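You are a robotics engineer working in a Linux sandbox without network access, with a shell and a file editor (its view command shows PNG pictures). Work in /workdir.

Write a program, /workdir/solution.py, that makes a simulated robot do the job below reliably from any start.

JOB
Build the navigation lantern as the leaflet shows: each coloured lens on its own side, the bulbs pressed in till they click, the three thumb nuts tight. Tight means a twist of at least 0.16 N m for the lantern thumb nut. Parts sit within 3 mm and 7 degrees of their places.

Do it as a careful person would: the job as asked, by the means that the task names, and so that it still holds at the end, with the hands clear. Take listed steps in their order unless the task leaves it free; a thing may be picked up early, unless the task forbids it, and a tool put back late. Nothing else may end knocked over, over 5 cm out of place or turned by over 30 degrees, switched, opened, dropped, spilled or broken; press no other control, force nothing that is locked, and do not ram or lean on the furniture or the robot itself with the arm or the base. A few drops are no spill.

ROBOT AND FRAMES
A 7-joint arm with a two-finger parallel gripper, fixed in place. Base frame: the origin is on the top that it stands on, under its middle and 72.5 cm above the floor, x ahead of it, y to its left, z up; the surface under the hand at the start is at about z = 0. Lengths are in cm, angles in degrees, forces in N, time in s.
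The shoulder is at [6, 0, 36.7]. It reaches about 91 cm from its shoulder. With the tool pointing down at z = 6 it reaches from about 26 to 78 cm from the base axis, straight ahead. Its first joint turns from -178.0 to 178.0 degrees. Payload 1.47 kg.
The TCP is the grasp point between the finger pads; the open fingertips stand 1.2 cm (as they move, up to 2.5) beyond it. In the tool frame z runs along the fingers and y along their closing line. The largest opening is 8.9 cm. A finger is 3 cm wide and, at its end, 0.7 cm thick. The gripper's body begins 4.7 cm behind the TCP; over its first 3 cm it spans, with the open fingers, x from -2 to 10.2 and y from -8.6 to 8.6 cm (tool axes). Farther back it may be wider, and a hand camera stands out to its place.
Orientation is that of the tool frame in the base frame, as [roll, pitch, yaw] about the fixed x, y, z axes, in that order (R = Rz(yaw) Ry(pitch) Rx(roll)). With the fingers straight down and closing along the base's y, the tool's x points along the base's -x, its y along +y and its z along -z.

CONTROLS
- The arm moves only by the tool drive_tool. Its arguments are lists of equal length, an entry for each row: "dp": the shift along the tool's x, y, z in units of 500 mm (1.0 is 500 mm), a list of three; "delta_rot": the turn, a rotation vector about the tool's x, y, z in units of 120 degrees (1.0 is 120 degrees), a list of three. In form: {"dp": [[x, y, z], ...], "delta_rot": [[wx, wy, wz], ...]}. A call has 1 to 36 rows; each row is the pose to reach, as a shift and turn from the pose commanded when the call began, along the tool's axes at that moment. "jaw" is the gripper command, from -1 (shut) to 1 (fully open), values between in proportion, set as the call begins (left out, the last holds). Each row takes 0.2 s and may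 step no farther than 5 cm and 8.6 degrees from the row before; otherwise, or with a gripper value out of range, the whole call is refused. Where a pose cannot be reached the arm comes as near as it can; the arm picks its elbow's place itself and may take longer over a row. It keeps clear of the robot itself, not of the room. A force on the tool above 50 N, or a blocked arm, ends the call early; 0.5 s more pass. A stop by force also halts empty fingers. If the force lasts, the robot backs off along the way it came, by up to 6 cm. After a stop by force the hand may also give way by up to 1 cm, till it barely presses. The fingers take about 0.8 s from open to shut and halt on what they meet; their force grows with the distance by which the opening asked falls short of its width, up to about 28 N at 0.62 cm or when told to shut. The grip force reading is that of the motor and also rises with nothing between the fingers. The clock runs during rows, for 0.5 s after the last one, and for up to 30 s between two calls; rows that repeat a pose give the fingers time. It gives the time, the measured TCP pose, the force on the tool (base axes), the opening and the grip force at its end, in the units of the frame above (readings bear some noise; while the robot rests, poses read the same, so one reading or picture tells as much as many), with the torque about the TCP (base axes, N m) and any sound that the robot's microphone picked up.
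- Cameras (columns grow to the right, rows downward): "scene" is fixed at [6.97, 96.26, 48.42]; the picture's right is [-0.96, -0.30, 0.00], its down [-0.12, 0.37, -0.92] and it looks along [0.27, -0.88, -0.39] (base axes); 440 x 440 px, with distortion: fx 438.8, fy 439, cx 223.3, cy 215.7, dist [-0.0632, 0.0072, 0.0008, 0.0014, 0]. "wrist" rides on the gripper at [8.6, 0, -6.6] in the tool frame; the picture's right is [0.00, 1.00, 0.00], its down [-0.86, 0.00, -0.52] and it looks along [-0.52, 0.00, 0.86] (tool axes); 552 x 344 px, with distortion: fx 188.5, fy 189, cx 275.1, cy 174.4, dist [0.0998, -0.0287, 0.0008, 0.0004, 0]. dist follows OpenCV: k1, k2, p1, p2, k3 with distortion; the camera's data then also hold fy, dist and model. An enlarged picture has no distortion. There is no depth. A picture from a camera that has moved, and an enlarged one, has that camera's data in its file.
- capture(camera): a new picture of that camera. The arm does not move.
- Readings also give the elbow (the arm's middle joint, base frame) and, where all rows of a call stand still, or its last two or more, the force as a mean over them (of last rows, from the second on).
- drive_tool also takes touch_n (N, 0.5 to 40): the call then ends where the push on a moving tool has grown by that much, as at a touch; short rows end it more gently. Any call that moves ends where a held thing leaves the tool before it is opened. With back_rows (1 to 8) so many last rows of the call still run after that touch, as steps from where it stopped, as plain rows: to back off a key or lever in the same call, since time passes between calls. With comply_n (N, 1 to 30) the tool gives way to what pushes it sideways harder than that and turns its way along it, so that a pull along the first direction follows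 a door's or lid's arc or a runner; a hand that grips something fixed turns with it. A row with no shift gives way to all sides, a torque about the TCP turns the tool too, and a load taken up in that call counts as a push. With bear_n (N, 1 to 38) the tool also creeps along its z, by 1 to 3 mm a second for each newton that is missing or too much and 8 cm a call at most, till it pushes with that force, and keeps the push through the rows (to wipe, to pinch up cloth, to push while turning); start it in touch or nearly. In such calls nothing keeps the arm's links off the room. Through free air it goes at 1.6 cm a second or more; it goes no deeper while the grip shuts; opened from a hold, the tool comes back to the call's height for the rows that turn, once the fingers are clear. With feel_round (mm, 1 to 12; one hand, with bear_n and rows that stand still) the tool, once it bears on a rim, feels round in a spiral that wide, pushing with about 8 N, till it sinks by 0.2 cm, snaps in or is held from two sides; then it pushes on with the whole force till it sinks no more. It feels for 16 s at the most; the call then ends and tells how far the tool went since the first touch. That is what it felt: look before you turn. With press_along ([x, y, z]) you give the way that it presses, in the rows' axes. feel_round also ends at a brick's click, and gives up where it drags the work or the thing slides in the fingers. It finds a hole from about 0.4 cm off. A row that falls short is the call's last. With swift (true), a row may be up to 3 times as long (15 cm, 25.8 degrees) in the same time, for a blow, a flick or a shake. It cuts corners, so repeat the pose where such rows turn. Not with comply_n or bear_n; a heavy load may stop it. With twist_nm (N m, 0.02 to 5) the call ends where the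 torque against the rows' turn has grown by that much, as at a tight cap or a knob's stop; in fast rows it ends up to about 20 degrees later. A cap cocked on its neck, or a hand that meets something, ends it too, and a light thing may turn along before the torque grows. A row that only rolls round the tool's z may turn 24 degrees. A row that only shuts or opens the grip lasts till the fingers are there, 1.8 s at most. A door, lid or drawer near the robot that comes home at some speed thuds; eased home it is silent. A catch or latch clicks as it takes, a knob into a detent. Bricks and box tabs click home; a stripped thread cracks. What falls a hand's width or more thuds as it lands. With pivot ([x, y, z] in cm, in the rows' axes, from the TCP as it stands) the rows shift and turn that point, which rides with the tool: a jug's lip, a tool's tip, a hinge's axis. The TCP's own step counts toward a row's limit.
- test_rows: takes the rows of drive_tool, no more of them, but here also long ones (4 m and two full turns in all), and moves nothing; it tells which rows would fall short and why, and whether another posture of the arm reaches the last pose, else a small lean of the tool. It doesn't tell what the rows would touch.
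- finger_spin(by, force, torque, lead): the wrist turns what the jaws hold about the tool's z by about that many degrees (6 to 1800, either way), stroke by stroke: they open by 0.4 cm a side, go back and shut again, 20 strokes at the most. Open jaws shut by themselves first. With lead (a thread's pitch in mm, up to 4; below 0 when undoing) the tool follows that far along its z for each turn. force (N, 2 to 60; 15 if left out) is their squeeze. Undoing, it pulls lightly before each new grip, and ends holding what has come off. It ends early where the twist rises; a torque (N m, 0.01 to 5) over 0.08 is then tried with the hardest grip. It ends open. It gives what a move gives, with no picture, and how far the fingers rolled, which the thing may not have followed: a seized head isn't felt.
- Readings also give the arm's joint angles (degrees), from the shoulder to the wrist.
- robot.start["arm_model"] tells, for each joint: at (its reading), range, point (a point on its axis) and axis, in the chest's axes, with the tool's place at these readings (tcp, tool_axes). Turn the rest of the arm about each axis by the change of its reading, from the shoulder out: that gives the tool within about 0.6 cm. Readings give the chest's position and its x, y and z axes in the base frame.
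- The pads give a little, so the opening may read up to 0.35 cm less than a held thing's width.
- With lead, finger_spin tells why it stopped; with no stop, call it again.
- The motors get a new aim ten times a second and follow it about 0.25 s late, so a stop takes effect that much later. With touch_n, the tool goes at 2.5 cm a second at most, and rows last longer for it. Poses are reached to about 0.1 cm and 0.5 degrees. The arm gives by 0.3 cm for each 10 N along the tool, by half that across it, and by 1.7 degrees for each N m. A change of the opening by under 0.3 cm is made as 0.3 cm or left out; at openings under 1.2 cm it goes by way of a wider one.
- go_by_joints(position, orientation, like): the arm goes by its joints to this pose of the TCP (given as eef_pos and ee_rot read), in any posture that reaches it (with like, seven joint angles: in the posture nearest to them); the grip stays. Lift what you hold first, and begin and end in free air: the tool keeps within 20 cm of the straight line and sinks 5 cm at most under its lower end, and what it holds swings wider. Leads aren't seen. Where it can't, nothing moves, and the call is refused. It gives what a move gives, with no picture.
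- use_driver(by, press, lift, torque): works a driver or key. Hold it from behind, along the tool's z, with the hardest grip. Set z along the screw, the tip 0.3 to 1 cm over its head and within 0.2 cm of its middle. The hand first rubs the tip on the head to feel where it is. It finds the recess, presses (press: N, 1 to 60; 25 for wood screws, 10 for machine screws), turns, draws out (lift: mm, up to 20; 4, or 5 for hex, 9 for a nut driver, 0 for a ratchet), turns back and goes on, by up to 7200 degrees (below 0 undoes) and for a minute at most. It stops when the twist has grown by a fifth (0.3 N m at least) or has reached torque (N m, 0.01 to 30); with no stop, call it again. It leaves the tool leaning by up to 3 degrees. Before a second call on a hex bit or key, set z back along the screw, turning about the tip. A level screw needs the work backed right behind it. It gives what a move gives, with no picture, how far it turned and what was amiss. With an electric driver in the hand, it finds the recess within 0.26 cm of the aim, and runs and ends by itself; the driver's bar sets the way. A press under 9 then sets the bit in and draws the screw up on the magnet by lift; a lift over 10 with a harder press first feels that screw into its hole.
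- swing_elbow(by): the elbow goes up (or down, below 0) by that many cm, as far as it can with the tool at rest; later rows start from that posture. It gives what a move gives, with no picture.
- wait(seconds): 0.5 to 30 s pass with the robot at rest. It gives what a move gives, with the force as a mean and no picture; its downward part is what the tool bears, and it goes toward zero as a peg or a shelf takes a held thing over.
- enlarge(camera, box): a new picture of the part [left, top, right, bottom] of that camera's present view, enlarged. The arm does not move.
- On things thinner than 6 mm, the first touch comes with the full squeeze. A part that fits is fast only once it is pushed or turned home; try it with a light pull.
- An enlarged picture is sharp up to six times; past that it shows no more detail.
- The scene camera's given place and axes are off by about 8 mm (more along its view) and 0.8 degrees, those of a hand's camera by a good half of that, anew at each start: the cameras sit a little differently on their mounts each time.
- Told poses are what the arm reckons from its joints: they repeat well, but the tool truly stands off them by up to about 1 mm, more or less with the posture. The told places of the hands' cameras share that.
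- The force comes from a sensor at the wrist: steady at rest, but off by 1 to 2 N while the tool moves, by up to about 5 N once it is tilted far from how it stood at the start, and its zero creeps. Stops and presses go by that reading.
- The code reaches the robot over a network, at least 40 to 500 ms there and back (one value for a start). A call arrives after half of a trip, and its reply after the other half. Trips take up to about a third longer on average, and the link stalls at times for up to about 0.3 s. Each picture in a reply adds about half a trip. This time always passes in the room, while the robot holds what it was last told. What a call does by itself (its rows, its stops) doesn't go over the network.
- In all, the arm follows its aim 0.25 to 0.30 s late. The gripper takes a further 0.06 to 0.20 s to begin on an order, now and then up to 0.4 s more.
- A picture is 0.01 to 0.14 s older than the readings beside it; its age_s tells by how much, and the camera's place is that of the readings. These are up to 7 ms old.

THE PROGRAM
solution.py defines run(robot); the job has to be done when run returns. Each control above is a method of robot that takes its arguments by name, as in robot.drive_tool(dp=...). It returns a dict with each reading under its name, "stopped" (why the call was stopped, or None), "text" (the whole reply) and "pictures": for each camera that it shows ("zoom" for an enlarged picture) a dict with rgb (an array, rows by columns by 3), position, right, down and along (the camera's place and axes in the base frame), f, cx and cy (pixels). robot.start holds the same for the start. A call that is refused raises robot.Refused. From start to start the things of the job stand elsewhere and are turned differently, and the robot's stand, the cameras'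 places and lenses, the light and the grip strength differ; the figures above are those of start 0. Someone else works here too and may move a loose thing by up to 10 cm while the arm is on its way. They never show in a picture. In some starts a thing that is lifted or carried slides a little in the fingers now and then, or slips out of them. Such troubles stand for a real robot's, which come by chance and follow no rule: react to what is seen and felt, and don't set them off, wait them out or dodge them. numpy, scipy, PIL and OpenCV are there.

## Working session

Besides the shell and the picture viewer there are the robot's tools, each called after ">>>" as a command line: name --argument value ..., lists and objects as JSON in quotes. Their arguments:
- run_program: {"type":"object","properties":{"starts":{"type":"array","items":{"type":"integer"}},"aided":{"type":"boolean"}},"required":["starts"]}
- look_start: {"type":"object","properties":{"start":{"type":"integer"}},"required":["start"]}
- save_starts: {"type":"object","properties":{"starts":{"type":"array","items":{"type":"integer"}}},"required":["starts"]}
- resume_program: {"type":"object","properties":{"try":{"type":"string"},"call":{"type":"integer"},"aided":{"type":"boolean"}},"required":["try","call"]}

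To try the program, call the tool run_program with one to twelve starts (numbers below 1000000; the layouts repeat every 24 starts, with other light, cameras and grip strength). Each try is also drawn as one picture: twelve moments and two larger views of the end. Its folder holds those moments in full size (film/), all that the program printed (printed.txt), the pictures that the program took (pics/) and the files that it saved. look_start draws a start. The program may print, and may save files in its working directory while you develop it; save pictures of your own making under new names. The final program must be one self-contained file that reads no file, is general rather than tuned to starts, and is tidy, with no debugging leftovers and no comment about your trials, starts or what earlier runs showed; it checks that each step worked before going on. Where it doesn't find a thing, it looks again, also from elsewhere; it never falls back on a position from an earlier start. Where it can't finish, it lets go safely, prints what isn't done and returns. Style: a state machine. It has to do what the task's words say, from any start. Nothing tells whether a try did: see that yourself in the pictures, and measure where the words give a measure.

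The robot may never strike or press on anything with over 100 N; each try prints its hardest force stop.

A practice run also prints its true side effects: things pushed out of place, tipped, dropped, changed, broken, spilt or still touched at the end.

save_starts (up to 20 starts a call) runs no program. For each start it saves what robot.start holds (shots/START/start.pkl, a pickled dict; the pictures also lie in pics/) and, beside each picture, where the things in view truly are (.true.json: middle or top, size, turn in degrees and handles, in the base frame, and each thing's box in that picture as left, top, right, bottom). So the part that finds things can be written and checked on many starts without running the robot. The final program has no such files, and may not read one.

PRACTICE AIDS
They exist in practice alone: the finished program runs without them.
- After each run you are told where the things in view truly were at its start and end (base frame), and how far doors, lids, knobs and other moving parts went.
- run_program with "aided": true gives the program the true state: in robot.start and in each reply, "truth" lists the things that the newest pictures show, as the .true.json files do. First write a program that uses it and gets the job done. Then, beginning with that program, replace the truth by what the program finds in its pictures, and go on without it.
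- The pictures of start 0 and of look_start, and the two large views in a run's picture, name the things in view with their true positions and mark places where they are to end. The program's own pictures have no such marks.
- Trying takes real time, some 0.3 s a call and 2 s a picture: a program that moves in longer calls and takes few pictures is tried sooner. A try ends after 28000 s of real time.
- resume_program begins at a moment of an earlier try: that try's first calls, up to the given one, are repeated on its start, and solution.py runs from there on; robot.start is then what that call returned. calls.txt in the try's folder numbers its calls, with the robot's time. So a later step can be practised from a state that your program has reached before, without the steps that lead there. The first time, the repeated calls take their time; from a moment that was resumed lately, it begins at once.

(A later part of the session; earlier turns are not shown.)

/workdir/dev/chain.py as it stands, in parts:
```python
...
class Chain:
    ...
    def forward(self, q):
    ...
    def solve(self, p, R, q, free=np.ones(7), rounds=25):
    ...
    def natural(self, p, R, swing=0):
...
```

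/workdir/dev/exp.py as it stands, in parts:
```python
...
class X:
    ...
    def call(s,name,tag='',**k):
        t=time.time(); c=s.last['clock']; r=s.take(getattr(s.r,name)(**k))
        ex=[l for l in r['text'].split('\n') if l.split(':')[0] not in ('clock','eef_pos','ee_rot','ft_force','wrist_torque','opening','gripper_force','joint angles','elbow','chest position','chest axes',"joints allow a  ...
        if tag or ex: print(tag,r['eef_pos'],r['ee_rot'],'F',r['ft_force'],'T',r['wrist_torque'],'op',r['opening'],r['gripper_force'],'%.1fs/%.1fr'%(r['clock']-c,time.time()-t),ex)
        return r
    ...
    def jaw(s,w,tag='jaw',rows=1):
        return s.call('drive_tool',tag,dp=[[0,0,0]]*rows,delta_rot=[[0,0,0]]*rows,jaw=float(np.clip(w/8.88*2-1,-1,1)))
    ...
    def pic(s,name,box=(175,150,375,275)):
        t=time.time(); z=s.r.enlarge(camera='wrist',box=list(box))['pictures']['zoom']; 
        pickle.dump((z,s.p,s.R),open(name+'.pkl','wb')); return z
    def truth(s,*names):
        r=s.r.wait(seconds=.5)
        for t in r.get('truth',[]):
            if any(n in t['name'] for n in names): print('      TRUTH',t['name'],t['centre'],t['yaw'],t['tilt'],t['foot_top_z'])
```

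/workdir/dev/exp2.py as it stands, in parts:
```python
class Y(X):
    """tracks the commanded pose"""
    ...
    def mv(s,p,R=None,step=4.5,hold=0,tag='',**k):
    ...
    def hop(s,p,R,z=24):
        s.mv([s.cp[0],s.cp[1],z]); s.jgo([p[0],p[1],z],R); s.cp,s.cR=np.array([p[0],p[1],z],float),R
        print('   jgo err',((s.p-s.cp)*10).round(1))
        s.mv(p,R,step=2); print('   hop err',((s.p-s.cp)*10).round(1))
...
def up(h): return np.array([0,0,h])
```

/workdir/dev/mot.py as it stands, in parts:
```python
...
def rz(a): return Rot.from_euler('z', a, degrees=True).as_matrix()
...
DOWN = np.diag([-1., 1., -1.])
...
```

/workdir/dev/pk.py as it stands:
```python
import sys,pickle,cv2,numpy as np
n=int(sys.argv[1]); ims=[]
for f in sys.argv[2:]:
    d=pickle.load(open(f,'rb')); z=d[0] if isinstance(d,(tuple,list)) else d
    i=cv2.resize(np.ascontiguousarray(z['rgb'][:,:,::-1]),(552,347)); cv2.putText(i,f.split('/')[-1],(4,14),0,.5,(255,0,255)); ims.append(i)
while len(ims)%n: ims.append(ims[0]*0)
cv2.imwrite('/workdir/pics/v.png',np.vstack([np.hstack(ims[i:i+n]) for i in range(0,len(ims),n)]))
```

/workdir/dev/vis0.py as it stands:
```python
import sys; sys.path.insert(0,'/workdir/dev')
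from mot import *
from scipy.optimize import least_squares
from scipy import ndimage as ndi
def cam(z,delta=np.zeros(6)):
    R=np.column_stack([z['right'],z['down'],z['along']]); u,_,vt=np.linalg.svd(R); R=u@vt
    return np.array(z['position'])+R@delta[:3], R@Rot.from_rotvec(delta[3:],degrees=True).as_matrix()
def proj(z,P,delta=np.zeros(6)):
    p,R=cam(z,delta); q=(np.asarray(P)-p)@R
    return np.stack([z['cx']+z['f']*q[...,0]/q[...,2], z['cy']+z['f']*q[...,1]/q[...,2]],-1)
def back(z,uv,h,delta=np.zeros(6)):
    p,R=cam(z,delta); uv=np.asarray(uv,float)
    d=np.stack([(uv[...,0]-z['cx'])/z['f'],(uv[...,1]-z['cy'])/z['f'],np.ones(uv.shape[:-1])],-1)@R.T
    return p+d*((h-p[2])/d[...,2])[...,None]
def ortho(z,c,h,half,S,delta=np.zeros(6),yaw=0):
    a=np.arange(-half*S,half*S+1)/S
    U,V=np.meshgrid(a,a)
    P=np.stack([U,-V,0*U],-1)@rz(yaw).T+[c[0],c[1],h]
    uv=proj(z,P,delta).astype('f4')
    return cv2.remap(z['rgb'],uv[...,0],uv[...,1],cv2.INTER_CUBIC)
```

View /workdir/pics/v.png

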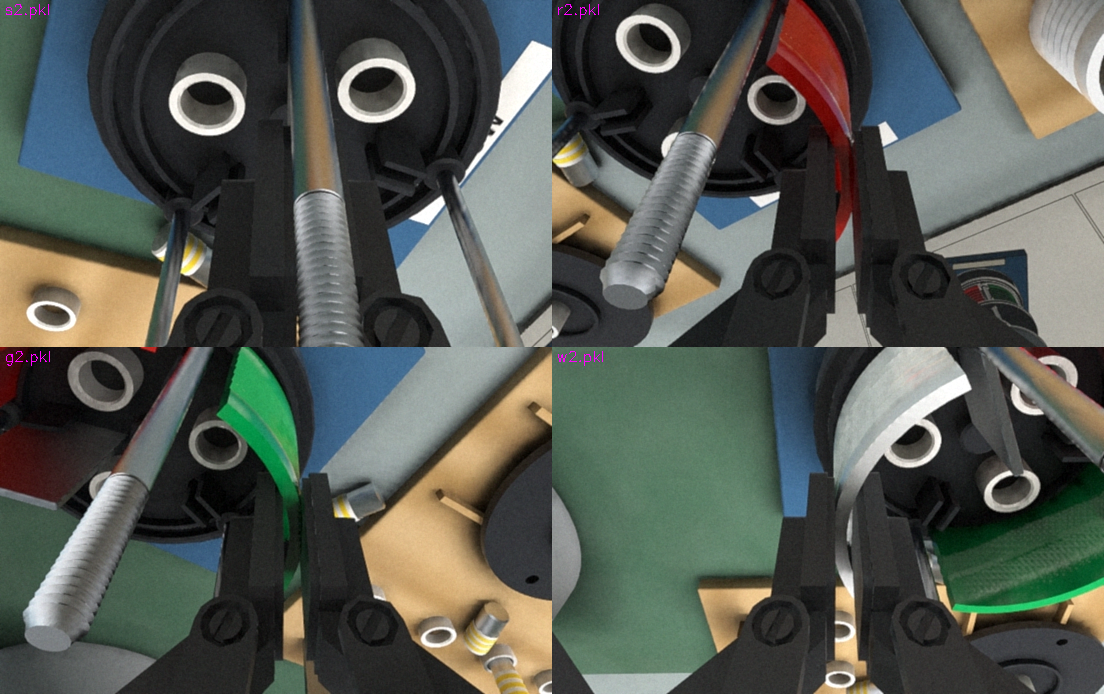

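```bash
cd /workdir; cat > dev/ba1.py <<'E'
import sys; sys.path.insert(0,'/workdir/dev')
from vis0 import *
d=np.array([-0.421,0.523,0.055,0.147,-0.28,-0.169])
C=np.array([32.337,6.837]); YAW=-1.55
def at(r,a,z): return np.stack([C[0]+r*np.cos(np.radians(a+YAW)),C[1]+r*np.sin(np.radians(a+YAW)),z+0*a],-1)
def ring(z,c,h):
    g=z['rgb'].astype('f4').mean(2); c=c.copy()
    for it in range(3):
        th=np.linspace(0,2*np.pi,60,endpoint=False); r=np.arange(0.5,1.4,0.005)
        P=np.stack([c[0]+np.outer(np.cos(th),r),c[1]+np.outer(np.sin(th),r),np.full((60,len(r)),h)],-1)
        uv=proj(z,P,d).astype('f4'); pr=cv2.remap(g,uv[...,0],uv[...,1],cv2.INTER_CUBIC)
        dd=ndi.gaussian_filter1d(pr,3.0,axis=1,order=1)
        ii,io=dd.argmax(1),dd.argmin(1)
        ri,ro=r[ii],r[io]
        f=lambda x: np.r_[ri-x[2]-x[0]*np.cos(th)-x[1]*np.sin(th), ro-x[3]-x[0]*np.cos(th)-x[1]*np.sin(th)]
        q=least_squares(f,[0,0,.77,1.12],loss='cauchy',f_scale=0.01); c=c+q.x[:2]
    k=np.arange(60)
    return uv[k,ii],uv[k,io],abs(q.fun[:60])<.03,abs(q.fun[60:])<.03,np.median(abs(q.fun))
V=[v[0] for v in pickle.load(open('/workdir/runs/009_start0/views.pkl','rb'))]
V+=[pickle.load(open(f'/workdir/runs/014_start0/{n}.pkl','rb'))[0] for n in 's2 s3 r2 r3 g2 g3 w2 w3'.split()]
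obs=[]
for i,z in enumerate(V):
    for k,a in enumerate((56.25,180,-56.25)):
        ui,uo,mi,mo,e=ring(z,at(2.843,np.array(a),0.)[:2],4.58)
        if e<.015: obs.append((i,k,ui[mi],uo[mo]))
print([(round(z['f']),np.round(z['position'],0).tolist(),round(z['along'][2],2)) for z in V])
def res(x,split=False):
    out=[]
    for i,k,ui,uo in obs:
        z=dict(V[i]); z['f']=z['f']*(1+x[15])
        c=x[6+2*k:8+2*k]
        out.append(np.r_[np.linalg.norm(back(z,ui,x[12],x[:6])[:,:2]-c,axis=1)-x[13],np.linalg.norm(back(z,uo,x[12],x[:6])[:,:2]-c,axis=1)-x[14]])
    return out if split else np.concatenate(out+[x[15:]*W])
for W in (1e4,0):
    x0=np.r_[d,at(2.843,np.array([56.25,180,-56.25]),0)[:,:2].ravel(),4.58,.77,1.12,0]
    q=least_squares(res,x0,loss='cauchy',f_scale=.02)
    P=q.x[6:12].reshape(3,2)
    print(q.x.round(3),'rms mm',q.fun.std()*10,np.linalg.norm(P-np.roll(P,1,0),axis=1)/np.array([2*np.sin(np.radians(a)) for a in (56.25,61.875,61.875)]))
    print([(o[0],o[1],round(r.std()*10,2),round(r.mean()*10,2)) for o,r in zip(obs,res(q.x,1)) if r.std()>.02])
E
python3 dev/ba1.py | sed 's/np.float64//g'
```

```text
[(487, [19.0, 7.0, 28.0], (-0.86)), (487, [32.0, 7.0, 34.0], (-1.0)), (487, [23.0, 16.0, 28.0], (-0.86)), (487, [32.0, 20.0, 28.0], (-0.86)), (487, [32.0, 7.0, 34.0], (-1.0)), (487, [41.0, 16.0, 28.0], (-0.86)), (487, [45.0, 8.0, 28.0], (-0.86)), (487, [32.0, 15.0, 38.0], (-0.97)), (487, [24.0, 7.0, 38.0], (-0.97)), (487, [23.0, -2.0, 28.0], (-0.86)), (487, [27.0, -5.0, 29.0], (-0.86)), (487, [33.0, 7.0, 34.0], (-1.0)), (487, [34.0, 1.0, 32.0], (-0.97)), (487, [34.0, 1.0, 32.0], (-0.97)), (487, [35.0, 15.0, 34.0], (-0.95)), (487, [27.0, 16.0, 38.0], (-0.94)), (487, [33.0, 35.0, 20.0], (-0.39)), (487, [34.0, 26.0, 24.0], (-0.66)), (534, [28.0, 17.0, 18.0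], (-0.85)), (534, [28.0, 17.0, 17.0], (-0.86)), (386, [28.0, 16.0, 17.0], (-0.86)), (386, [28.0, 16.0, 16.0], (-0.86)), (386, [42.0, 7.0, 17.0], (-0.86)), (386, [42.0, 7.0, 16.0], (-0.86)), (386, [27.0, 15.0, 17.0], (-0.85)), (386, [27.0, 16.0, 16.0], (-0.86))]
[-3.8000e-01  5.4800e-01  4.7200e-01  2.1500e-01 -3.4500e-01  9.0000e-03
  3.3958e+01  9.1240e+00  2.9539e+01  6.9270e+00  3.3824e+01  4.4740e+00
  4.6310e+00  7.7500e-01  1.1260e+00  0.0000e+00] rms mm 0.2355922249864562 [2.79742675 2.7979208  2.79939436]
[(0, 0, (0.23), (-0.05)), (0, 1, (0.22), (-0.0)), (0, 2, (0.22), (-0.01)), (2, 1, (0.25), (-0.02)), (3, 0, (0.2), (-0.02)), (3, 2, (0.27), (-0.03)), (5, 1, (0.28), (0.02)), (9, 0, (0.21), (0.03)), (9, 1, (0.21), (0.0)), (15, 1, (0.21), (0.04)), (18, 0, (0.21), (0.02)), (18, 1, (0.27), (0.01)), (19, 0, (0.32), (0.0)), (19, 1, (0.29), (0.02)), (20, 1, (0.24), (-0.0)), (21, 0, (0.23), (0.05)), (21, 1, (0.23), (-0.0)), (22, 2, (0.51), (0.35)), (23, 0, (0.26), (-0.12)), (23, 2, (0.58), (0.25)), (25, 1, (0.46), (0.25))]
[-3.8100e-01  5.5000e-01  4.4900e-01  2.1900e-01 -3.4300e-01  3.0000e-03
  3.3957e+01  9.1230e+00  2.9541e+01  6.9270e+00  3.3823e+01  4.4770e+00
  4.6330e+00  7.7400e-01  1.1250e+00  2.0000e-03] rms mm 0.23455213259825944 [2.79502051 2.79569946 2.7969446 ]
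[(0, 0, (0.22), (-0.05)), (0, 1, (0.22), (0.0)), (0, 2, (0.22), (-0.01)), (2, 1, (0.25), (-0.02)), (3, 0, (0.2), (-0.02)), (3, 2, (0.27), (-0.03)), (5, 1, (0.28), (0.02)), (9, 0, (0.21), (0.03)), (9, 1, (0.21), (0.0)), (15, 1, (0.2), (0.04)), (18, 0, (0.22), (0.02)), (18, 1, (0.27), (0.02)), (19, 0, (0.32), (0.01)), (19, 1, (0.3), (0.03)), (20, 1, (0.24), (0.01)), (21, 0, (0.23), (0.06)), (21, 1, (0.23), (0.01)), (22, 2, (0.5), (0.34)), (23, 0, (0.25), (-0.11)), (23, 2, (0.57), (0.26)), (25, 1, (0.45), (0.25))]
```

```bash
cd /workdir; cat > /tmp/m.py <<'E'
import sys; sys.path.insert(0,'dev')
from vis0 import *
d=np.array([-0.38,0.548,0.472,0.215,-0.345,0.009])
P=np.array([[33.958,9.124],[29.539,6.927],[33.824,4.474]])
a=np.radians([56.25,180,-56.25]); M=2.8*np.stack([np.cos(a),np.sin(a)],1)
q=least_squares(lambda x:(M@rz(x[2])[:2,:2].T+x[:2]-P).ravel(),[32,7,0]); print(q.x,q.fun)
V=[v[0] for v in pickle.load(open('/workdir/runs/009_start0/views.pkl','rb'))]
out=[]
for h in (3.4,4.0,4.2,4.6,5.0,15.0):
    o=np.median([ (ortho(z,q.x,h,7,36,d,q.x[2]).astype('f4')/255)**.5 for z in V[:16]],0)
    g=o.mean(2); 
    o=np.clip((g-.35)/.3,0,1)*255 if h<10 else g*255
    o=cv2.cvtColor(o.astype('u1'),cv2.COLOR_GRAY2BGR); cv2.putText(o,str(h),(5,20),0,.7,(0,0,255))
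    for r in range(-6,7): cv2.line(o,(252+36*r,250),(252+36*r,254),(0,0,255))
    out.append(o)
cv2.imwrite('pics/v.png',np.vstack([np.hstack(out[:3]),np.hstack(out[3:])]))
E
python3 /tmp/m.py
```

```text
[32.33664624  6.84468784 -1.66897897] [ 0.00138945  0.00250827 -0.00116593 -0.00076199 -0.00022352 -0.00174627]
```

View /workdir/pics/v.png

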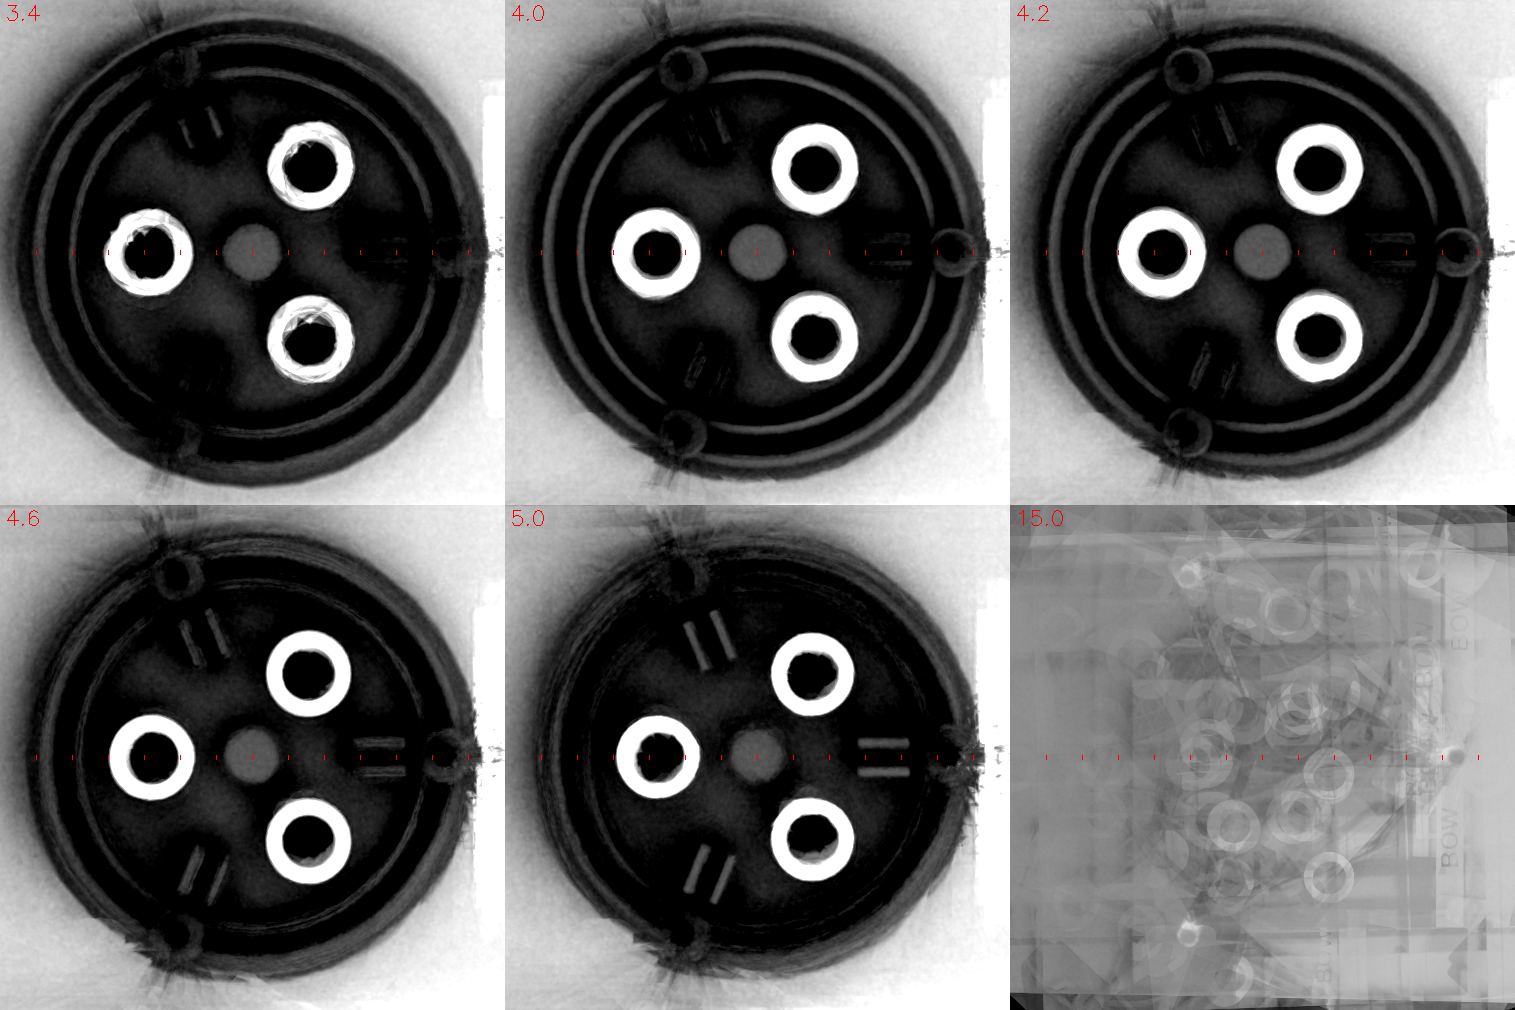

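```bash
cd /workdir; python3 - <<'E'
import json,pickle,numpy as np
names=set()
for s in range(24):
    T=json.load(open(f'shots/{s}/pics/000_scene.true.json'))['things']+json.load(open(f'shots/{s}/pics/000_wrist.true.json'))['things']
    st=pickle.load(open(f'shots/{s}/start.pkl','rb'))
    o={}
    for t in T:
        names.add((t['name'],tuple(t['size'])))
        k={'lantern base':'B','leaflet':'L','lens board':'lb','bulb board':'pb'}.get(t['name'])
        if k: o[k]=(t['centre'][0],t['centre'][1],t['yaw'])
    sc=sorted({(t['centre'][0],t['centre'][1],t['yaw']) for t in T if t['name']=='light screen'},key=lambda c:c[1])
    print(s,np.round(st['eef_pos']).tolist(),round(st['ee_rot'][2]),o,'scr',sc[len(sc)//2] if sc else None,len(sc))
print(names)
E
```

```text
0 [46.0, 11.0, 31.0] 180 {'B': (32.4, 7.0, 88.0)} scr (20.5, -18.5, -90.0) 3
1 [3.0, -38.0, 30.0] -180 {'B': (38.9, -24.3, 97.0)} scr (20.5, -48.5, -90.0) 3
2 [42.0, 33.0, 34.0] 180 {'B': (30.6, 7.0, -88.0), 'lb': (31.5, 31.3, -96.0)} scr (20.5, -18.5, -90.0) 3
3 [34.0, -18.0, 26.0] -180 {'B': (31.2, 5.3, -11.0)} scr (20.5, -18.5, -90.0) 3
4 [45.0, -11.0, 30.0] -180 {'B': (35.5, 5.6, 89.0)} scr (20.5, -18.5, -90.0) 3
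5 [41.0, -34.0, 25.0] -180 {'B': (30.6, -29.2, -93.0)} scr (20.5, -53.5, -90.0) 3
6 [2.0, -43.0, 34.0] 180 {'B': (36.3, -31.3, 177.0)} scr (11.5, -20.5, 180.0) 3
7 [26.0, -28.0, 27.0] -180 {'B': (31.6, -24.4, 171.0)} scr (20.5, -48.5, -90.0) 3
8 [46.0, 8.0, 31.0] -180 {'B': (46.0, 4.3, -135.0)} scr (22.6, -6.4, -135.0) 3
9 [38.0, 26.0, 27.0] -180 {'B': (38.8, 14.7, -5.0)} scr (20.5, -8.5, -90.0) 3
10 [-2.0, -43.0, 35.0] -180 {'B': (28.7, -32.8, -90.0)} scr (20.5, -58.5, -90.0) 3
11 [42.0, -27.0, 30.0] 180 {'B': (29.2, -35.3, -92.0)} scr (20.5, -58.5, -90.0) 3
12 [3.0, -37.0, 35.0] -180 {'B': (29.5, -24.5, -90.0)} scr (20.5, -48.5, -90.0) 3
13 [46.0, 7.0, 34.0] 180 {'B': (29.5, -14.5, -90.0)} scr (20.5, -38.5, -90.0) 3
14 [12.0, -40.0, 35.0] -180 {'B': (29.5, -24.5, -90.0)} scr (20.5, -48.5, -90.0) 3
15 [24.0, -35.0, 32.0] 180 {'B': (34.8, -4.9, 88.0)} scr (20.5, -28.5, -90.0) 3
16 [6.0, -40.0, 28.0] 180 {'B': (29.5, -14.5, -90.0)} scr (20.5, -38.5, -90.0) 3
17 [-2.0, 38.0, 30.0] 180 {'B': (29.5, 45.5, -90.0)} scr (20.5, 21.5, -90.0) 3
18 [9.0, -37.0, 27.0] -180 {'B': (30.5, -32.9, -88.0)} scr (20.5, -58.5, -90.0) 3
19 [44.0, -14.0, 30.0] -180 {'B': (36.5, -28.7, -174.0)} scr (11.5, -20.5, 180.0) 3
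20 [8.0, -45.0, 26.0] -180 {'B': (25.4, -28.3, -94.0)} scr (15.5, -53.5, -90.0) 3
21 [28.0, -25.0, 32.0] -180 {'B': (31.5, -14.9, -87.0)} scr (20.5, -38.5, -90.0) 3
22 [20.0, -42.0, 27.0] -180 {'B': (29.3, -29.2, -92.0)} scr (20.5, -53.5, -90.0) 3
23 [45.0, -9.0, 31.0] -180 {'B': (29.7, -35.2, -94.0)} scr (20.5, -58.5, -90.0) 3
{('lantern base', (16.0, 17.0, 15.0)), ('white stern lens', (9.6, 2.9, 4.5)), ('red port lens', (8.2, 2.1, 4.5)), ('lantern thumb nut', (2.4, 2.4, 1.5)), ('round anchor lens', (5.6, 5.6, 4.5)), ('lens board', (26.0, 28.0, 1.6)), ('middle deck', (13.2, 13.0, 1.9)), ('green starboard lens', (8.2, 2.1, 4.5)), ('lantern top', (13.2, 13.0, 2.5)), ('light screen', (3.7, 0.3, 4.3)), ('lantern bulb', (1.6, 1.6, 3.6))}
```

```bash
cd /workdir; cat > /tmp/m.py <<'E'
exec(open('dev/mot.py').read()); exec(open('dev/chain.py').read())
np.set_printoptions(suppress=True,linewidth=150)
st=pickle.load(open('shots/0/start.pkl','rb')); ch=Chain(st)
for z in (7,14,22):
  for r in (12,15,18,21):
    p=np.array([[6+r,0,z]],float); R=(rz(180)@DOWN)[None]
    q,e=ch.natural(np.array([[6+25,0,z]],float),R)
    out=[]
    for q5 in range(0,100,5):
        q[0,4]=q5; q,e=ch.solve(p,R,q,np.array([1,1,1,1,0,1,1.]),60)
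        if q5%30==0 or q5==45: print(z,r,q[0].round(),e.round(2),'elbow',ch.forward(q)[2][0,3].round(),'wrist',ch.forward(q)[2][0,5].round())
E
python3 /tmp/m.py
```

```text
7 12 [ -0. -11.   0. 196.   0.  -5.  -0.] [0.] elbow [ 5.  0. 66.] wrist [10.  0. 32.]
7 12 [ 32. -10. -16. 195.  30.  -6. -13.] [0.] elbow [ 6. -1. 66.] wrist [11.  2. 32.]
7 12 [ 53. -10. -29. 194.  45.  -7. -21.] [0.] elbow [ 8. -2. 66.] wrist [11.  3. 32.]
7 12 [ 79. -11. -51. 191.  60.  -9. -31.] [0.] elbow [10. -3. 66.] wrist [11.  4. 32.]
7 12 [ 79.  -7. -44. 186.  90.  -4. -54.] [0.39] elbow [10. -1. 66.] wrist [14.  6. 32.]
7 15 [ -0.  -6.   0. 190.   0.  -4.  -0.] [0.] elbow [ 8.  0. 66.] wrist [13.  0. 32.]
7 15 [ 35.  -6. -21. 189.  30.  -4. -16.] [0.] elbow [ 9. -0. 66.] wrist [14.  2. 32.]
7 15 [ 56.  -5. -36. 188.  45.  -5. -25.] [0.] elbow [ 9. -1. 66.] wrist [14.  3. 32.]
7 15 [ 79.  -5. -55. 186.  60.  -5. -36.] [0.] elbow [10. -1. 66.] wrist [15.  4. 32.]
7 15 [124.  -6. -96. 179.  90.  -6. -62.] [0.03] elbow [12.  0. 66.] wrist [17.  7. 32.]
7 18 [ -0.  -3.   0. 185.   0.  -2.  -0.] [0.] elbow [10.  0. 66.] wrist [16. -0. 32.]
7 18 [ 39.  -2. -28. 184.  30.  -2. -18.] [0.] elbow [10.  0. 66.] wrist [17.  2. 32.]
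7 18 [ 62.  -1. -45. 182.  45.  -1. -28.] [0.01] elbow [11.  1. 66.] wrist [17.  4. 32.]
7 18 [ 75.   0. -54. 180.  60.   0. -39.] [0.05] elbow [11.  2. 66.] wrist [18.  5. 32.]
7 18 [111.  23. -80. 176.  90.  23. -58.] [0.] elbow [ 6. 13. 63.] wrist [20.  6. 32.]
7 21 [  0.   1.  -0. 179.   0.   0.  -0.] [0.] elbow [12.  0. 66.] wrist [19. -0. 32.]
7 21 [ 24.   1. -13. 178.  30.   1. -20.] [0.] elbow [12.  1. 66.] wrist [20.  3. 32.]
7 21 [ 43.   3. -28. 176.  45.   2. -30.] [0.] elbow [12.  2. 66.] wrist [20.  4. 32.]
7 21 [ 65.   5. -46. 174.  60.   4. -41.] [0.] elbow [12.  4. 66.] wrist [21.  5. 32.]
7 21 [107.  37. -77. 171.  90.  36. -58.] [0.] elbow [ 6. 19. 59.] wrist [23.  6. 32.]
14 12 [  -0. -124.    0.  203.    0.  102.   -0.] [0.3] elbow [-21.   0.  25.] wrist [11.  0. 39.]
14 12 [  10. -120.   35.  203.   30.  102.   -3.] [0.29] elbow [-22.  -2.  26.] wrist [11.  0. 39.]
14 12 [  12. -117.   51.  202.   45.  102.   -5.] [0.27] elbow [-22.  -2.  26.] wrist [11.  1. 39.]
14 12 [  13. -113.   67.  202.   60.  104.   -8.] [0.24] elbow [-22.  -1.  27.] wrist [11.  1. 39.]
14 12 [  11. -113.   99.  200.   90.  115.  -12.] [0.2] elbow [-21.   0.  24.] wrist [11.  2. 39.]
14 15 [ -0. -64.   0. 193.   0.  51.  -0.] [0.] elbow [-18.   0.  54.] wrist [13.  0. 39.]
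14 15 [ -6. -64.  27. 192.  30.  54. -13.] [0.] elbow [-18.   5.  54.] wrist [14.  2. 39.]
14 15 [-12. -66.  41. 191.  45.  58. -20.] [0.] elbow [-18.   8.  52.] wrist [14.  3. 39.]
14 15 [-19. -72.  57. 190.  60.  67. -28.] [0.] elbow [-18.  13.  48.] wrist [14.  4. 39.]
14 15 [ -32. -116.   93.  187.   90.  116.  -39.] [0.] elbow [-14.  18.  24.] wrist [15.  5. 39.]
14 18 [ -0. -43.   0. 187.   0.  36.  -0.] [0.] elbow [-10.   0.  62.] wrist [16. -0. 39.]
14 18 [-12. -44.  27. 186.  30.  39. -16.] [0.] elbow [-10.   6.  61.] wrist [17.  2. 39.]
14 18 [-21. -47.  42. 184.  45.  44. -25.] [0.] elbow [-10.  10.  59.] wrist [17.  3. 39.]
14 18 [-32. -55.  59. 182.  60.  54. -34.] [0.] elbow [-11.  16.  56.] wrist [18.  4. 39.]
14 18 [ -48. -113.   90.  179.   90.  113.  -48.] [0.] elbow [-8. 24. 25.] wrist [19.  6. 39.]
14 21 [ -0. -30.   0. 181.   0.  30.  -0.] [0.] elbow [-4.  0. 65.] wrist [19. -0. 39.]
14 21 [-19. -32.  30. 180.  30.  33. -18.] [0.] elbow [-4.  6. 64.] wrist [20.  2. 39.]
14 21 [-30. -36.  47. 178.  45.  38. -28.] [0.] elbow [-5. 11. 62.] wrist [20.  4. 39.]
14 21 [-43. -46.  63. 176.  60.  48. -38.] [0.] elbow [-5. 17. 59.] wrist [21.  5. 39.]
14 21 [ -59. -110.   87.  173.   90.  110.  -52.] [0.] elbow [-4. 26. 27.] wrist [22.  6. 39.]
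22 12 [ -0. -97.   0. 186.   0.  91.  -0.] [0.] elbow [-24.   0.  38.] wrist [10.  0. 47.]
22 12 [ -25. -102.   30.  184.   30.   99.  -27.] [0.] elbow [-20.  15.  35.] wrist [11.  3. 47.]
22 12 [ -46. -116.   45.  181.   45.  115.  -47.] [0.] elbow [-11.  23.  27.] wrist [13.  6. 47.]
22 12 [ -61. -136.   65.  179.   60.  137.  -64.] [3.41] elbow [-0. 22. 17.] wrist [16.  7. 44.]
22 12 [ 143. -134.  182.  226.   90.  181.   52.] [0.] elbow [ 20. -10.  12.] wrist [13. -6. 47.]
22 15 [ -0. -79.   0. 183.   0.  76.  -0.] [0.] elbow [-22.   0.  48.] wrist [13.  0. 47.]
22 15 [-24. -84.  30. 181.  30.  83. -24.] [0.] elbow [-19.  14.  44.] wrist [14.  3. 47.]
22 15 [-40. -95.  45. 179.  45.  96. -39.] [0.] elbow [-14.  22.  38.] wrist [15.  5. 47.]
22 15 [ -79. -135.   54.  173.   60.  139.  -70.] [0.25] elbow [ 6. 23. 18.] wrist [19.  7. 46.]
22 15 [-222. -170.  -70.  181.   90.  187.  -61.] [4.35] elbow [15. -1.  8.] wrist [16.  6. 42.]
22 18 [ -0. -63.   0. 179.   0.  64.  -0.] [0.] elbow [-18.   0.  55.] wrist [16. -0. 47.]
22 18 [-25. -69.  30. 177.  30.  71. -23.] [0.] elbow [-16.  13.  52.] wrist [17.  3. 47.]
22 18 [-40. -79.  46. 176.  45.  82. -37.] [0.] elbow [-13.  21.  46.] wrist [18.  5. 47.]
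22 18 [ -62. -105.   58.  172.   60.  109.  -55.] [0.] elbow [-4. 28. 32.] wrist [20.  6. 47.]
22 18 [-197. -166.  -40.  173.   90.  187.  -67.] [3.44] elbow [18.  0.  9.] wrist [20.  7. 44.]
22 21 [ -0. -51.   0. 175.   0.  56.  -0.] [0.] elbow [-13.   0.  59.] wrist [19. -0. 47.]
22 21 [-27. -57.  32. 173.  30.  62. -23.] [0.] elbow [-12.  13.  57.] wrist [20.  3. 47.]
22 21 [-43. -67.  47. 171.  45.  73. -36.] [0.] elbow [-10.  20.  52.] wrist [21.  4. 47.]
22 21 [-61. -89.  60. 168.  60.  95. -51.] [0.] elbow [-4. 28. 40.] wrist [22.  6. 47.]
22 21 [-190. -160.  -29.  166.   90.  188.  -72.] [2.29] elbow [20.  0. 11.] wrist [24.  7. 45.]
```

```bash
cd /workdir; cat > /tmp/m.py <<'E'
import sys; sys.path.insert(0,'dev')
from vis0 import *
d=np.array([-0.38,0.548,0.472,0.215,-0.345,0.009])
z=pickle.load(open('runs/007_start0/lens_top.pkl','rb'))
def T(x): return Rot.from_rotvec([x[3],x[4],0],degrees=True).as_matrix()@rz(x[5])
def res(x,ang):
    R=T(x); c=x[:3]   # c: bbox centre
    H=np.array([[5.4*np.cos(np.radians(a)),5.4*np.sin(np.radians(a)),-.75] for a in ang]+[[0,0,1.25]])
    e=(proj(z,H@R.T+c,d)-[[1107,731],[1014,1060],[1208,942]]).ravel()
    return np.r_[e,(c-[37.54,42.85,2.6])*30,(np.hypot(x[3],x[4])-12)*3]
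for ang in ((0,112.5),(112.5,247.5),(247.5,0)):
    q=least_squares(res,[37.5,42.8,2.6,-10,0,190-ang[0]],args=(ang,)); print(ang,q.x.round(2),q.cost, T(q.x)[:,2])
z=pickle.load(open('runs/007_start0/parts_top.pkl','rb'))
print(back(z,[[169,728],[424,925],[248,1122]],2.4,d), back(z,[557,424],4.5,d))
z=pickle.load(open('runs/007_start0/lens_top.pkl','rb'))
print(back(z,[325,1055],5.4,d))
E
python3 /tmp/m.py
```

```text
(0, 112.5) [ 37.55  42.92   2.64 -11.9    2.45 197.28] 4.813302074064851 [0.04241503 0.20621485 0.97758703]
(112.5, 247.5) [37.43 42.59  2.47 -6.63 11.77 79.76] 632.1069778482293 [0.20345938 0.11458028 0.97235572]
(247.5, 0) [ 37.55  42.92   2.64 -11.9    2.45 -50.22] 4.81330207329054 [0.04241482 0.20621489 0.97758703]
[[ 33.24193379 -31.09490477   2.4       ]
 [ 37.95542323 -24.99624126   2.4       ]
 [ 42.65841865 -29.21588886   2.4       ]] [ 26.43184531 -21.6087065    4.5       ]
[39.93708982 21.50719634  5.4       ]
```

```bash
cd /workdir; sed -i 's/C=np.array(\[32.337,6.837\]); YAW=-1.55/C=np.array([32.337,6.845]); YAW=-1.67/' dev/exp2.py
cat > /tmp/t.py <<'E'
def run(robot):
    x=Y(robot); W=(135,130,415,305)
    def pick(p,R,op,name,box=(175,150,375,275),z=24):
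        p=np.array(p,float); x.mv(x.cp*[1,1,0]+up(z)); x.jaw(op,''); x.hop(p-3*R[:,2],R,z); x.pic(name+'0',box); x.mv(p,R,step=.5,tag=name+' down'); x.jaw(0); x.mv(p+up(6),step=1); x.pic(name+'1',box)
    def put(t,R,drop,op,name,*who,box=(175,150,375,275),n=5):
        x.hop(t,R); x.pic(name+'2',box); x.mv(t-up(drop),step=.25,touch_n=n,tag=name+' touch'); x.call('wait','wait',seconds=.5); x.pic(name+'3',box); x.jaw(op); x.truth(*who)
    pick([26.43,-21.61,5.7],rz(90)@DOWN,3,'b')
    put(at(0,0,15.2),rz(YAW+90)@DOWN,2.5,2.6,'b','bulb',n=25)
    pick([39.94,21.5,5.9],rz(180)@DOWN,7.5,'o',W)
    put(at(0,0,14.4),rz(YAW+146)@DOWN,2,6.6,'o','round',box=W)
    Rt=Rot.from_rotvec([-11.9,2.45,0],degrees=True).as_matrix()@rz(-50.2)
    pick(np.array([37.55,42.92,2.64])+Rt[:,2]*2.1,Rt@rz(-90)@DOWN,4,'t',W)
    put(at(0,0,19),rz(YAW-90)@DOWN,3.5,3.2,'t','top','round',box=W)
    pick([37.955,-24.996,3.75],rz(140)@DOWN,4,'n')
    t=at(5.4,0,18.4); R=rz(180)@DOWN
    x.hop(t,R); x.pic('n2'); x.mv(t-up(2.5),step=.2,touch_n=3,tag='nut touch'); x.call('wait','wait',seconds=.5); x.pic('n3'); x.truth('nut')
E
cat dev/mot.py dev/chain.py dev/exp.py dev/exp2.py /tmp/t.py > solution.py
```

```text
(no output)
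```

>>> resume_program --try "014_start0" --call 91 --aided true

```text
start 0: the program ran to its end; ended at 219 s after 75 calls; force stops 0; side effects: lantern nut0 is still touched; picture: runs/016_start0/film.png
truly, at the start (base frame, cm): lantern base middle [32.4, 7.0, 7.5], turned 88.0 degrees; red port lens middle [20.5, 23.0, 3.2], turned -90.0 degrees; light screen middle [20.5, -10.5, 3.1], turned -90.0 degrees; white stern lens middle [26.6, 25.5, 3.2], turned 85.0 degrees; light screen middle [20.5, -18.5, 3.1], turned -90.0 degrees; green starboard lens middle [20.5, 36.5, 3.2], turned -90.0 degrees; light screen middle [20.5, -26.5, 3.1], turned -90.0 degrees; middle deck middle [39.3, -15.4, 2.6], turned -90.0 degrees; round anchor lens middle [40.0, 21.6, 3.2], turned 105.0 degrees; lantern top middle [37.6, 43.0, 2.6], turned 38.0 degrees; lantern bulb middle [31.8, -4.1, 0.8], turned 63.0 degrees; lantern bulb middle [28.8, -17.2, 1.7], turned -39.0 degrees; lantern bulb middle [26.5, -21.5, 2.7], turned -90.0 degrees; lantern bulb middle [31.5, -35.5, 0.8], turned 12.0 degrees; lantern thumb nut middle [38.0, -24.9, 1.7], turned 97.0 degrees; lantern thumb nut middle [33.3, -31.0, 1.7], turned -25.0 degrees
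truly, at the end (base frame, cm): lantern base middle [32.4, 7.0, 7.5], turned 88.0 degrees; red port lens middle [34.9, 10.7, 5.7], turned -34.0 degrees; light screen middle [20.5, -10.5, 3.1], turned -90.0 degrees; white stern lens middle [28.2, 7.1, 5.7], turned 87.0 degrees; light screen middle [20.5, -18.5, 3.1], turned -90.0 degrees; green starboard lens middle [34.8, 3.2, 5.7], turned -148.0 degrees; middle deck middle [32.5, 6.9, 8.9], turned 88.0 degrees; round anchor lens middle [32.4, 6.8, 10.7], turned 69.0 degrees; lantern top middle [32.4, 7.0, 14.2], turned 87.0 degrees; lantern bulb middle [31.8, -4.1, 0.8], turned 63.0 degrees; lantern bulb middle [28.9, -17.4, 1.7], turned -67.0 degrees; lantern bulb middle [31.5, -35.5, 0.8], turned 12.0 degrees; lantern thumb nut middle [37.7, 6.8, 15.5], turned 136.0 degrees; lantern thumb nut middle [33.3, -31.0, 1.7], turned -25.0 degrees; leaflet middle [59.4, 7.2, 13.3], turned -90.0 degrees; lens board middle [31.5, 30.0, 0.8], turned -90.0 degrees
]']
 [32.33, 6.85, 23.97] [-179.8, 0.0, -35.6] F [0.0, 0.1, -0.1] T [-0.03, -0.01, 0.0] op 3.96 0.1 0.8s/0.6r ['mean force: [0.08, 0.11, -0.12]']
   jgo err [-0.4  0.6 -0.8]
   hop err [-0.2 -0.   0.1]
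t down [37.64, 43.34, 4.73] [172.5, 9.5, 39.1] F [0.0, 0.1, -0.2] T [-0.02, 0.0, 0.01] op 3.96 0.1 1.9s/1.3r []
      err [ 0.  -0.1  0.4]
jaw [37.64, 43.35, 4.72] [172.5, 9.5, 39.1] F [0.0, 0.2, -0.3] T [0.03, -0.02, 0.0] op 2.4 28.1 1.2s/1.3r ['mean force: [-0.24, -0.07, -0.2]']
   jgo err [-0.4 -0.4 -0.2]
   hop err [-0.2 -0.5  0.1]
t touch [32.34, 6.79, 16.33] [-179.9, 0.0, 88.4] F [-0.1, -0.6, -1.1] T [0.08, -0.01, 0.02] op 2.4 27.6 3.1s/8.2r ["stopped in row 13: the force on the tool changed by as much as was asked; the commanded pose now lies on the row's line, as far along as the tool got"]
      err [ 0.  -0.5  0. ]
wait [32.34, 6.8, 16.37] [-179.9, 0.0, 88.4] F [0.1, 0.0, -1.2] T [0.0, 0.0, 0.01] op 2.4 28.1 1.1s/2.8r ['mean force: [0.17, -0.13, -1.17]']
jaw [32.35, 6.8, 16.37] [-179.9, 0.0, 88.4] F [0.1, -0.1, -0.1] T [0.02, 0.01, 0.02] op 3.19 0.0 1.1s/1.5r ['mean force: [0.08, -0.1, -0.42]']
      TRUTH round anchor lens [32.4, 6.8, 10.7] 69.0 0 [8.4, 12.9]
      TRUTH lantern top [32.4, 7.0, 14.2] 87.0 0 [12.9, 15.4]
 [32.35, 6.81, 24.05] [-179.9, 0.0, 88.4] F [0.2, 0.0, -0.3] T [-0.01, 0.02, 0.0] op 4.0 0.2 1.1s/0.9r ['mean force: [0.17, -0.11, -0.41]']
 [32.35, 6.81, 24.05] [-179.9, 0.0, 88.4] F [0.2, 0.0, -0.3] T [0.0, 0.02, 0.0] op 4.0 0.1 0.8s/0.7r ['mean force: [0.14, -0.11, -0.43]']
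   jgo err [-0.5 -0.  -0.4]
   hop err [-0.  -0.  -0.5]
n down [37.95, -24.98, 3.77] [-179.9, 0.1, -39.8] F [-0.1, -0.1, 0.0] T [0.01, -0.02, 0.01] op 4.0 0.2 1.9s/1.5r []
      err [-0.   0.2  0.2]
jaw [37.94, -24.98, 3.76] [-179.9, 0.1, -39.8] F [-0.1, 0.2, -0.1] T [-0.02, -0.01, 0.01] op 2.31 27.3 1.2s/1.7r ['mean force: [-0.1, 0.01, 0.02]']
   jgo err [-0.6  0.8  0. ]
   hop err [ 0.3 -0.2 -0.2]
nut touch [37.79, 6.75, 17.55] [179.9, 0.1, 0.0] F [0.3, 0.8, -1.0] T [0.02, -0.02, 0.0] op 2.31 28.0 2.0s/4.2r ["stopped in row 7: the force on the tool changed by as much as was asked; the commanded pose now lies on the row's line, as far along as the tool got"]
      err [0.6 0.6 0. ]
wait [37.78, 6.75, 17.6] [-180.0, -0.1, 0.0] F [2.4, 1.5, -0.5] T [0.01, -0.03, 0.0] op 2.31 28.0 1.0s/3.1r ['mean force: [0.98, 0.99, -0.77]']
      TRUTH lantern thumb nut [37.7, 6.8, 15.5] 136.0 0 [14.7, 16.3]
      TRUTH lantern thumb nut [33.3, -31.0, 1.7] -25.0 0 [0.9, 2.4]
```

```bash
cd /workdir; grep -v "err\|^ \[" runs/016_start0/printed.txt | cut -c1-190 | head -18; python3 dev/pk.py 3 runs/016_start0/{b1,b3,o0,o1,o3,t1,n0,n1,n3}.pkl; tail -1 runs/016_start0/calls.txt
```

```text
b down [26.46, -21.56, 5.7] [179.8, -0.1, -89.8] F [0.2, -0.1, 0.0] T [0.02, 0.03, 0.0] op 2.88 0.0 1.9s/1.3r []
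jaw [26.45, -21.56, 5.69] [179.8, -0.1, -89.8] F [0.1, 0.0, 0.1] T [0.01, 0.01, 0.0] op 1.61 27.8 1.2s/1.7r ['mean force: [0.07, -0.13, 0.05]']
b touch [32.48, 6.86, 13.31] [180.0, 0.1, -91.6] F [-3.6, -1.0, 15.9] T [-0.03, 0.2, 0.01] op 1.61 27.7 2.7s/5.3r []
wait [32.48, 6.87, 13.31] [180.0, 0.1, -91.6] F [-3.4, -1.2, 16.0] T [0.0, 0.22, 0.01] op 1.61 27.9 1.1s/4.0r ['mean force: [-3.62, -1.06, 16.01]']
jaw [32.48, 6.87, 13.32] [179.9, 0.1, -91.6] F [0.1, -0.1, 0.0] T [0.01, 0.01, 0.01] op 2.55 0.1 1.9s/5.6r ['mean force: [0.08, -0.09, 0.3]']
      TRUTH lantern bulb [31.8, -4.1, 0.8] 63.0 90 [-0.3, 1.9]
      TRUTH lantern bulb [28.9, -17.4, 1.7] -67.0 90 [0.7, 2.7]
      TRUTH lantern bulb [32.5, 7.0, 10.3] -92.0 0 [8.5, 12.1]
      TRUTH lantern bulb [31.5, -35.5, 0.8] 12.0 90 [0.0, 1.6]
o down [39.92, 21.51, 5.86] [179.8, 0.1, -0.1] F [0.1, 0.0, 0.0] T [0.0, 0.0, 0.0] op 7.48 0.1 1.9s/1.3r []
jaw [39.92, 21.52, 5.89] [179.8, 0.1, -0.1] F [0.1, 0.0, 0.2] T [0.0, 0.02, 0.01] op 5.57 27.9 1.8s/2.1r ['mean force: [0.14, -0.02, 0.2]']
o touch [32.35, 6.83, 13.42] [-179.8, 0.1, -35.6] F [0.3, 0.1, 0.5] T [-0.04, 0.02, 0.0] op 5.57 27.3 1.9s/3.8r ["stopped in row 6: the force on the tool changed by as much as was asked; the
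wait [32.35, 6.83, 13.42] [-179.8, 0.1, -35.6] F [0.2, 0.1, 0.3] T [-0.03, 0.0, 0.0] op 5.57 27.7 1.0s/3.5r ['mean force: [0.24, -0.01, 0.34]']
jaw [32.35, 6.83, 13.42] [-179.8, 0.1, -35.6] F [0.3, 0.1, 0.0] T [-0.03, 0.03, 0.0] op 6.64 0.1 1.3s/2.6r ['mean force: [0.19, -0.02, 0.11]']
      TRUTH round anchor lens [32.4, 6.8, 10.7] 69.0 0 [8.4, 12.9]
t down [37.64, 43.34, 4.73] [172.5, 9.5, 39.1] F [0.0, 0.1, -0.2] T [-0.02, 0.0, 0.01] op 3.96 0.1 1.9s/1.3r []
jaw [37.64, 43.35, 4.72] [172.5, 9.5, 39.1] F [0.0, 0.2, -0.3] T [0.03, -0.02, 0.0] op 2.4 28.1 1.2s/1.3r ['mean force: [-0.24, -0.07, -0.2]']
t touch [32.34, 6.79, 16.33] [-179.9, 0.0, 88.4] F [-0.1, -0.6, -1.1] T [0.08, -0.01, 0.02] op 2.4 27.6 3.1s/8.2r ["stopped in row 13: the force on the tool changed by as much as was asked; 
166 219.1 s wait
```

View /workdir/pics/v.png

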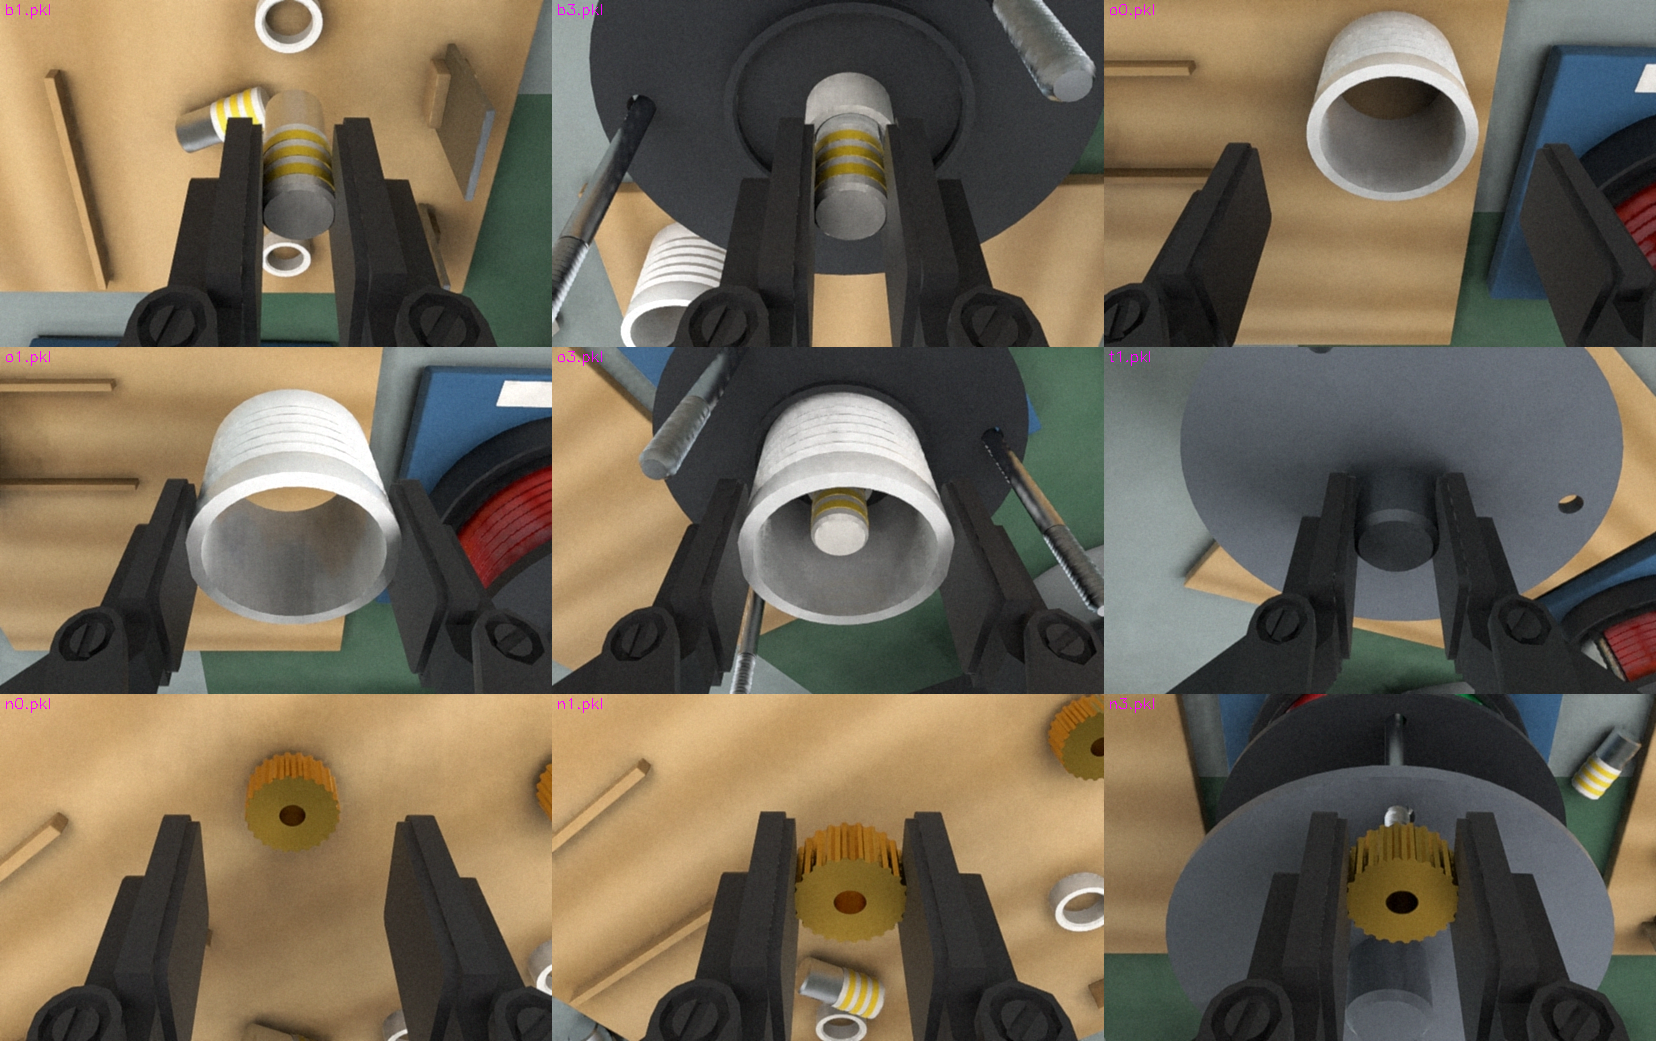

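```bash
cd /workdir; grep "b touch" runs/016_start0/printed.txt | cut -c130-; cat > /tmp/t.py <<'E'
def run(robot):
    x=Y(robot)
    for i in range(6):
        r=x.call('finger_spin','spin',by=360 if i==0 else 1800,lead=1.0,torque=0.25); x.truth('nut','base','top'); x.pic('n%d'%i)
        if i and 'stop' in r['text'] and x.p[2]<16.5: break
E
cat dev/mot.py dev/chain.py dev/exp.py dev/exp2.py /tmp/t.py > solution.py
```

```text
(no output)
```

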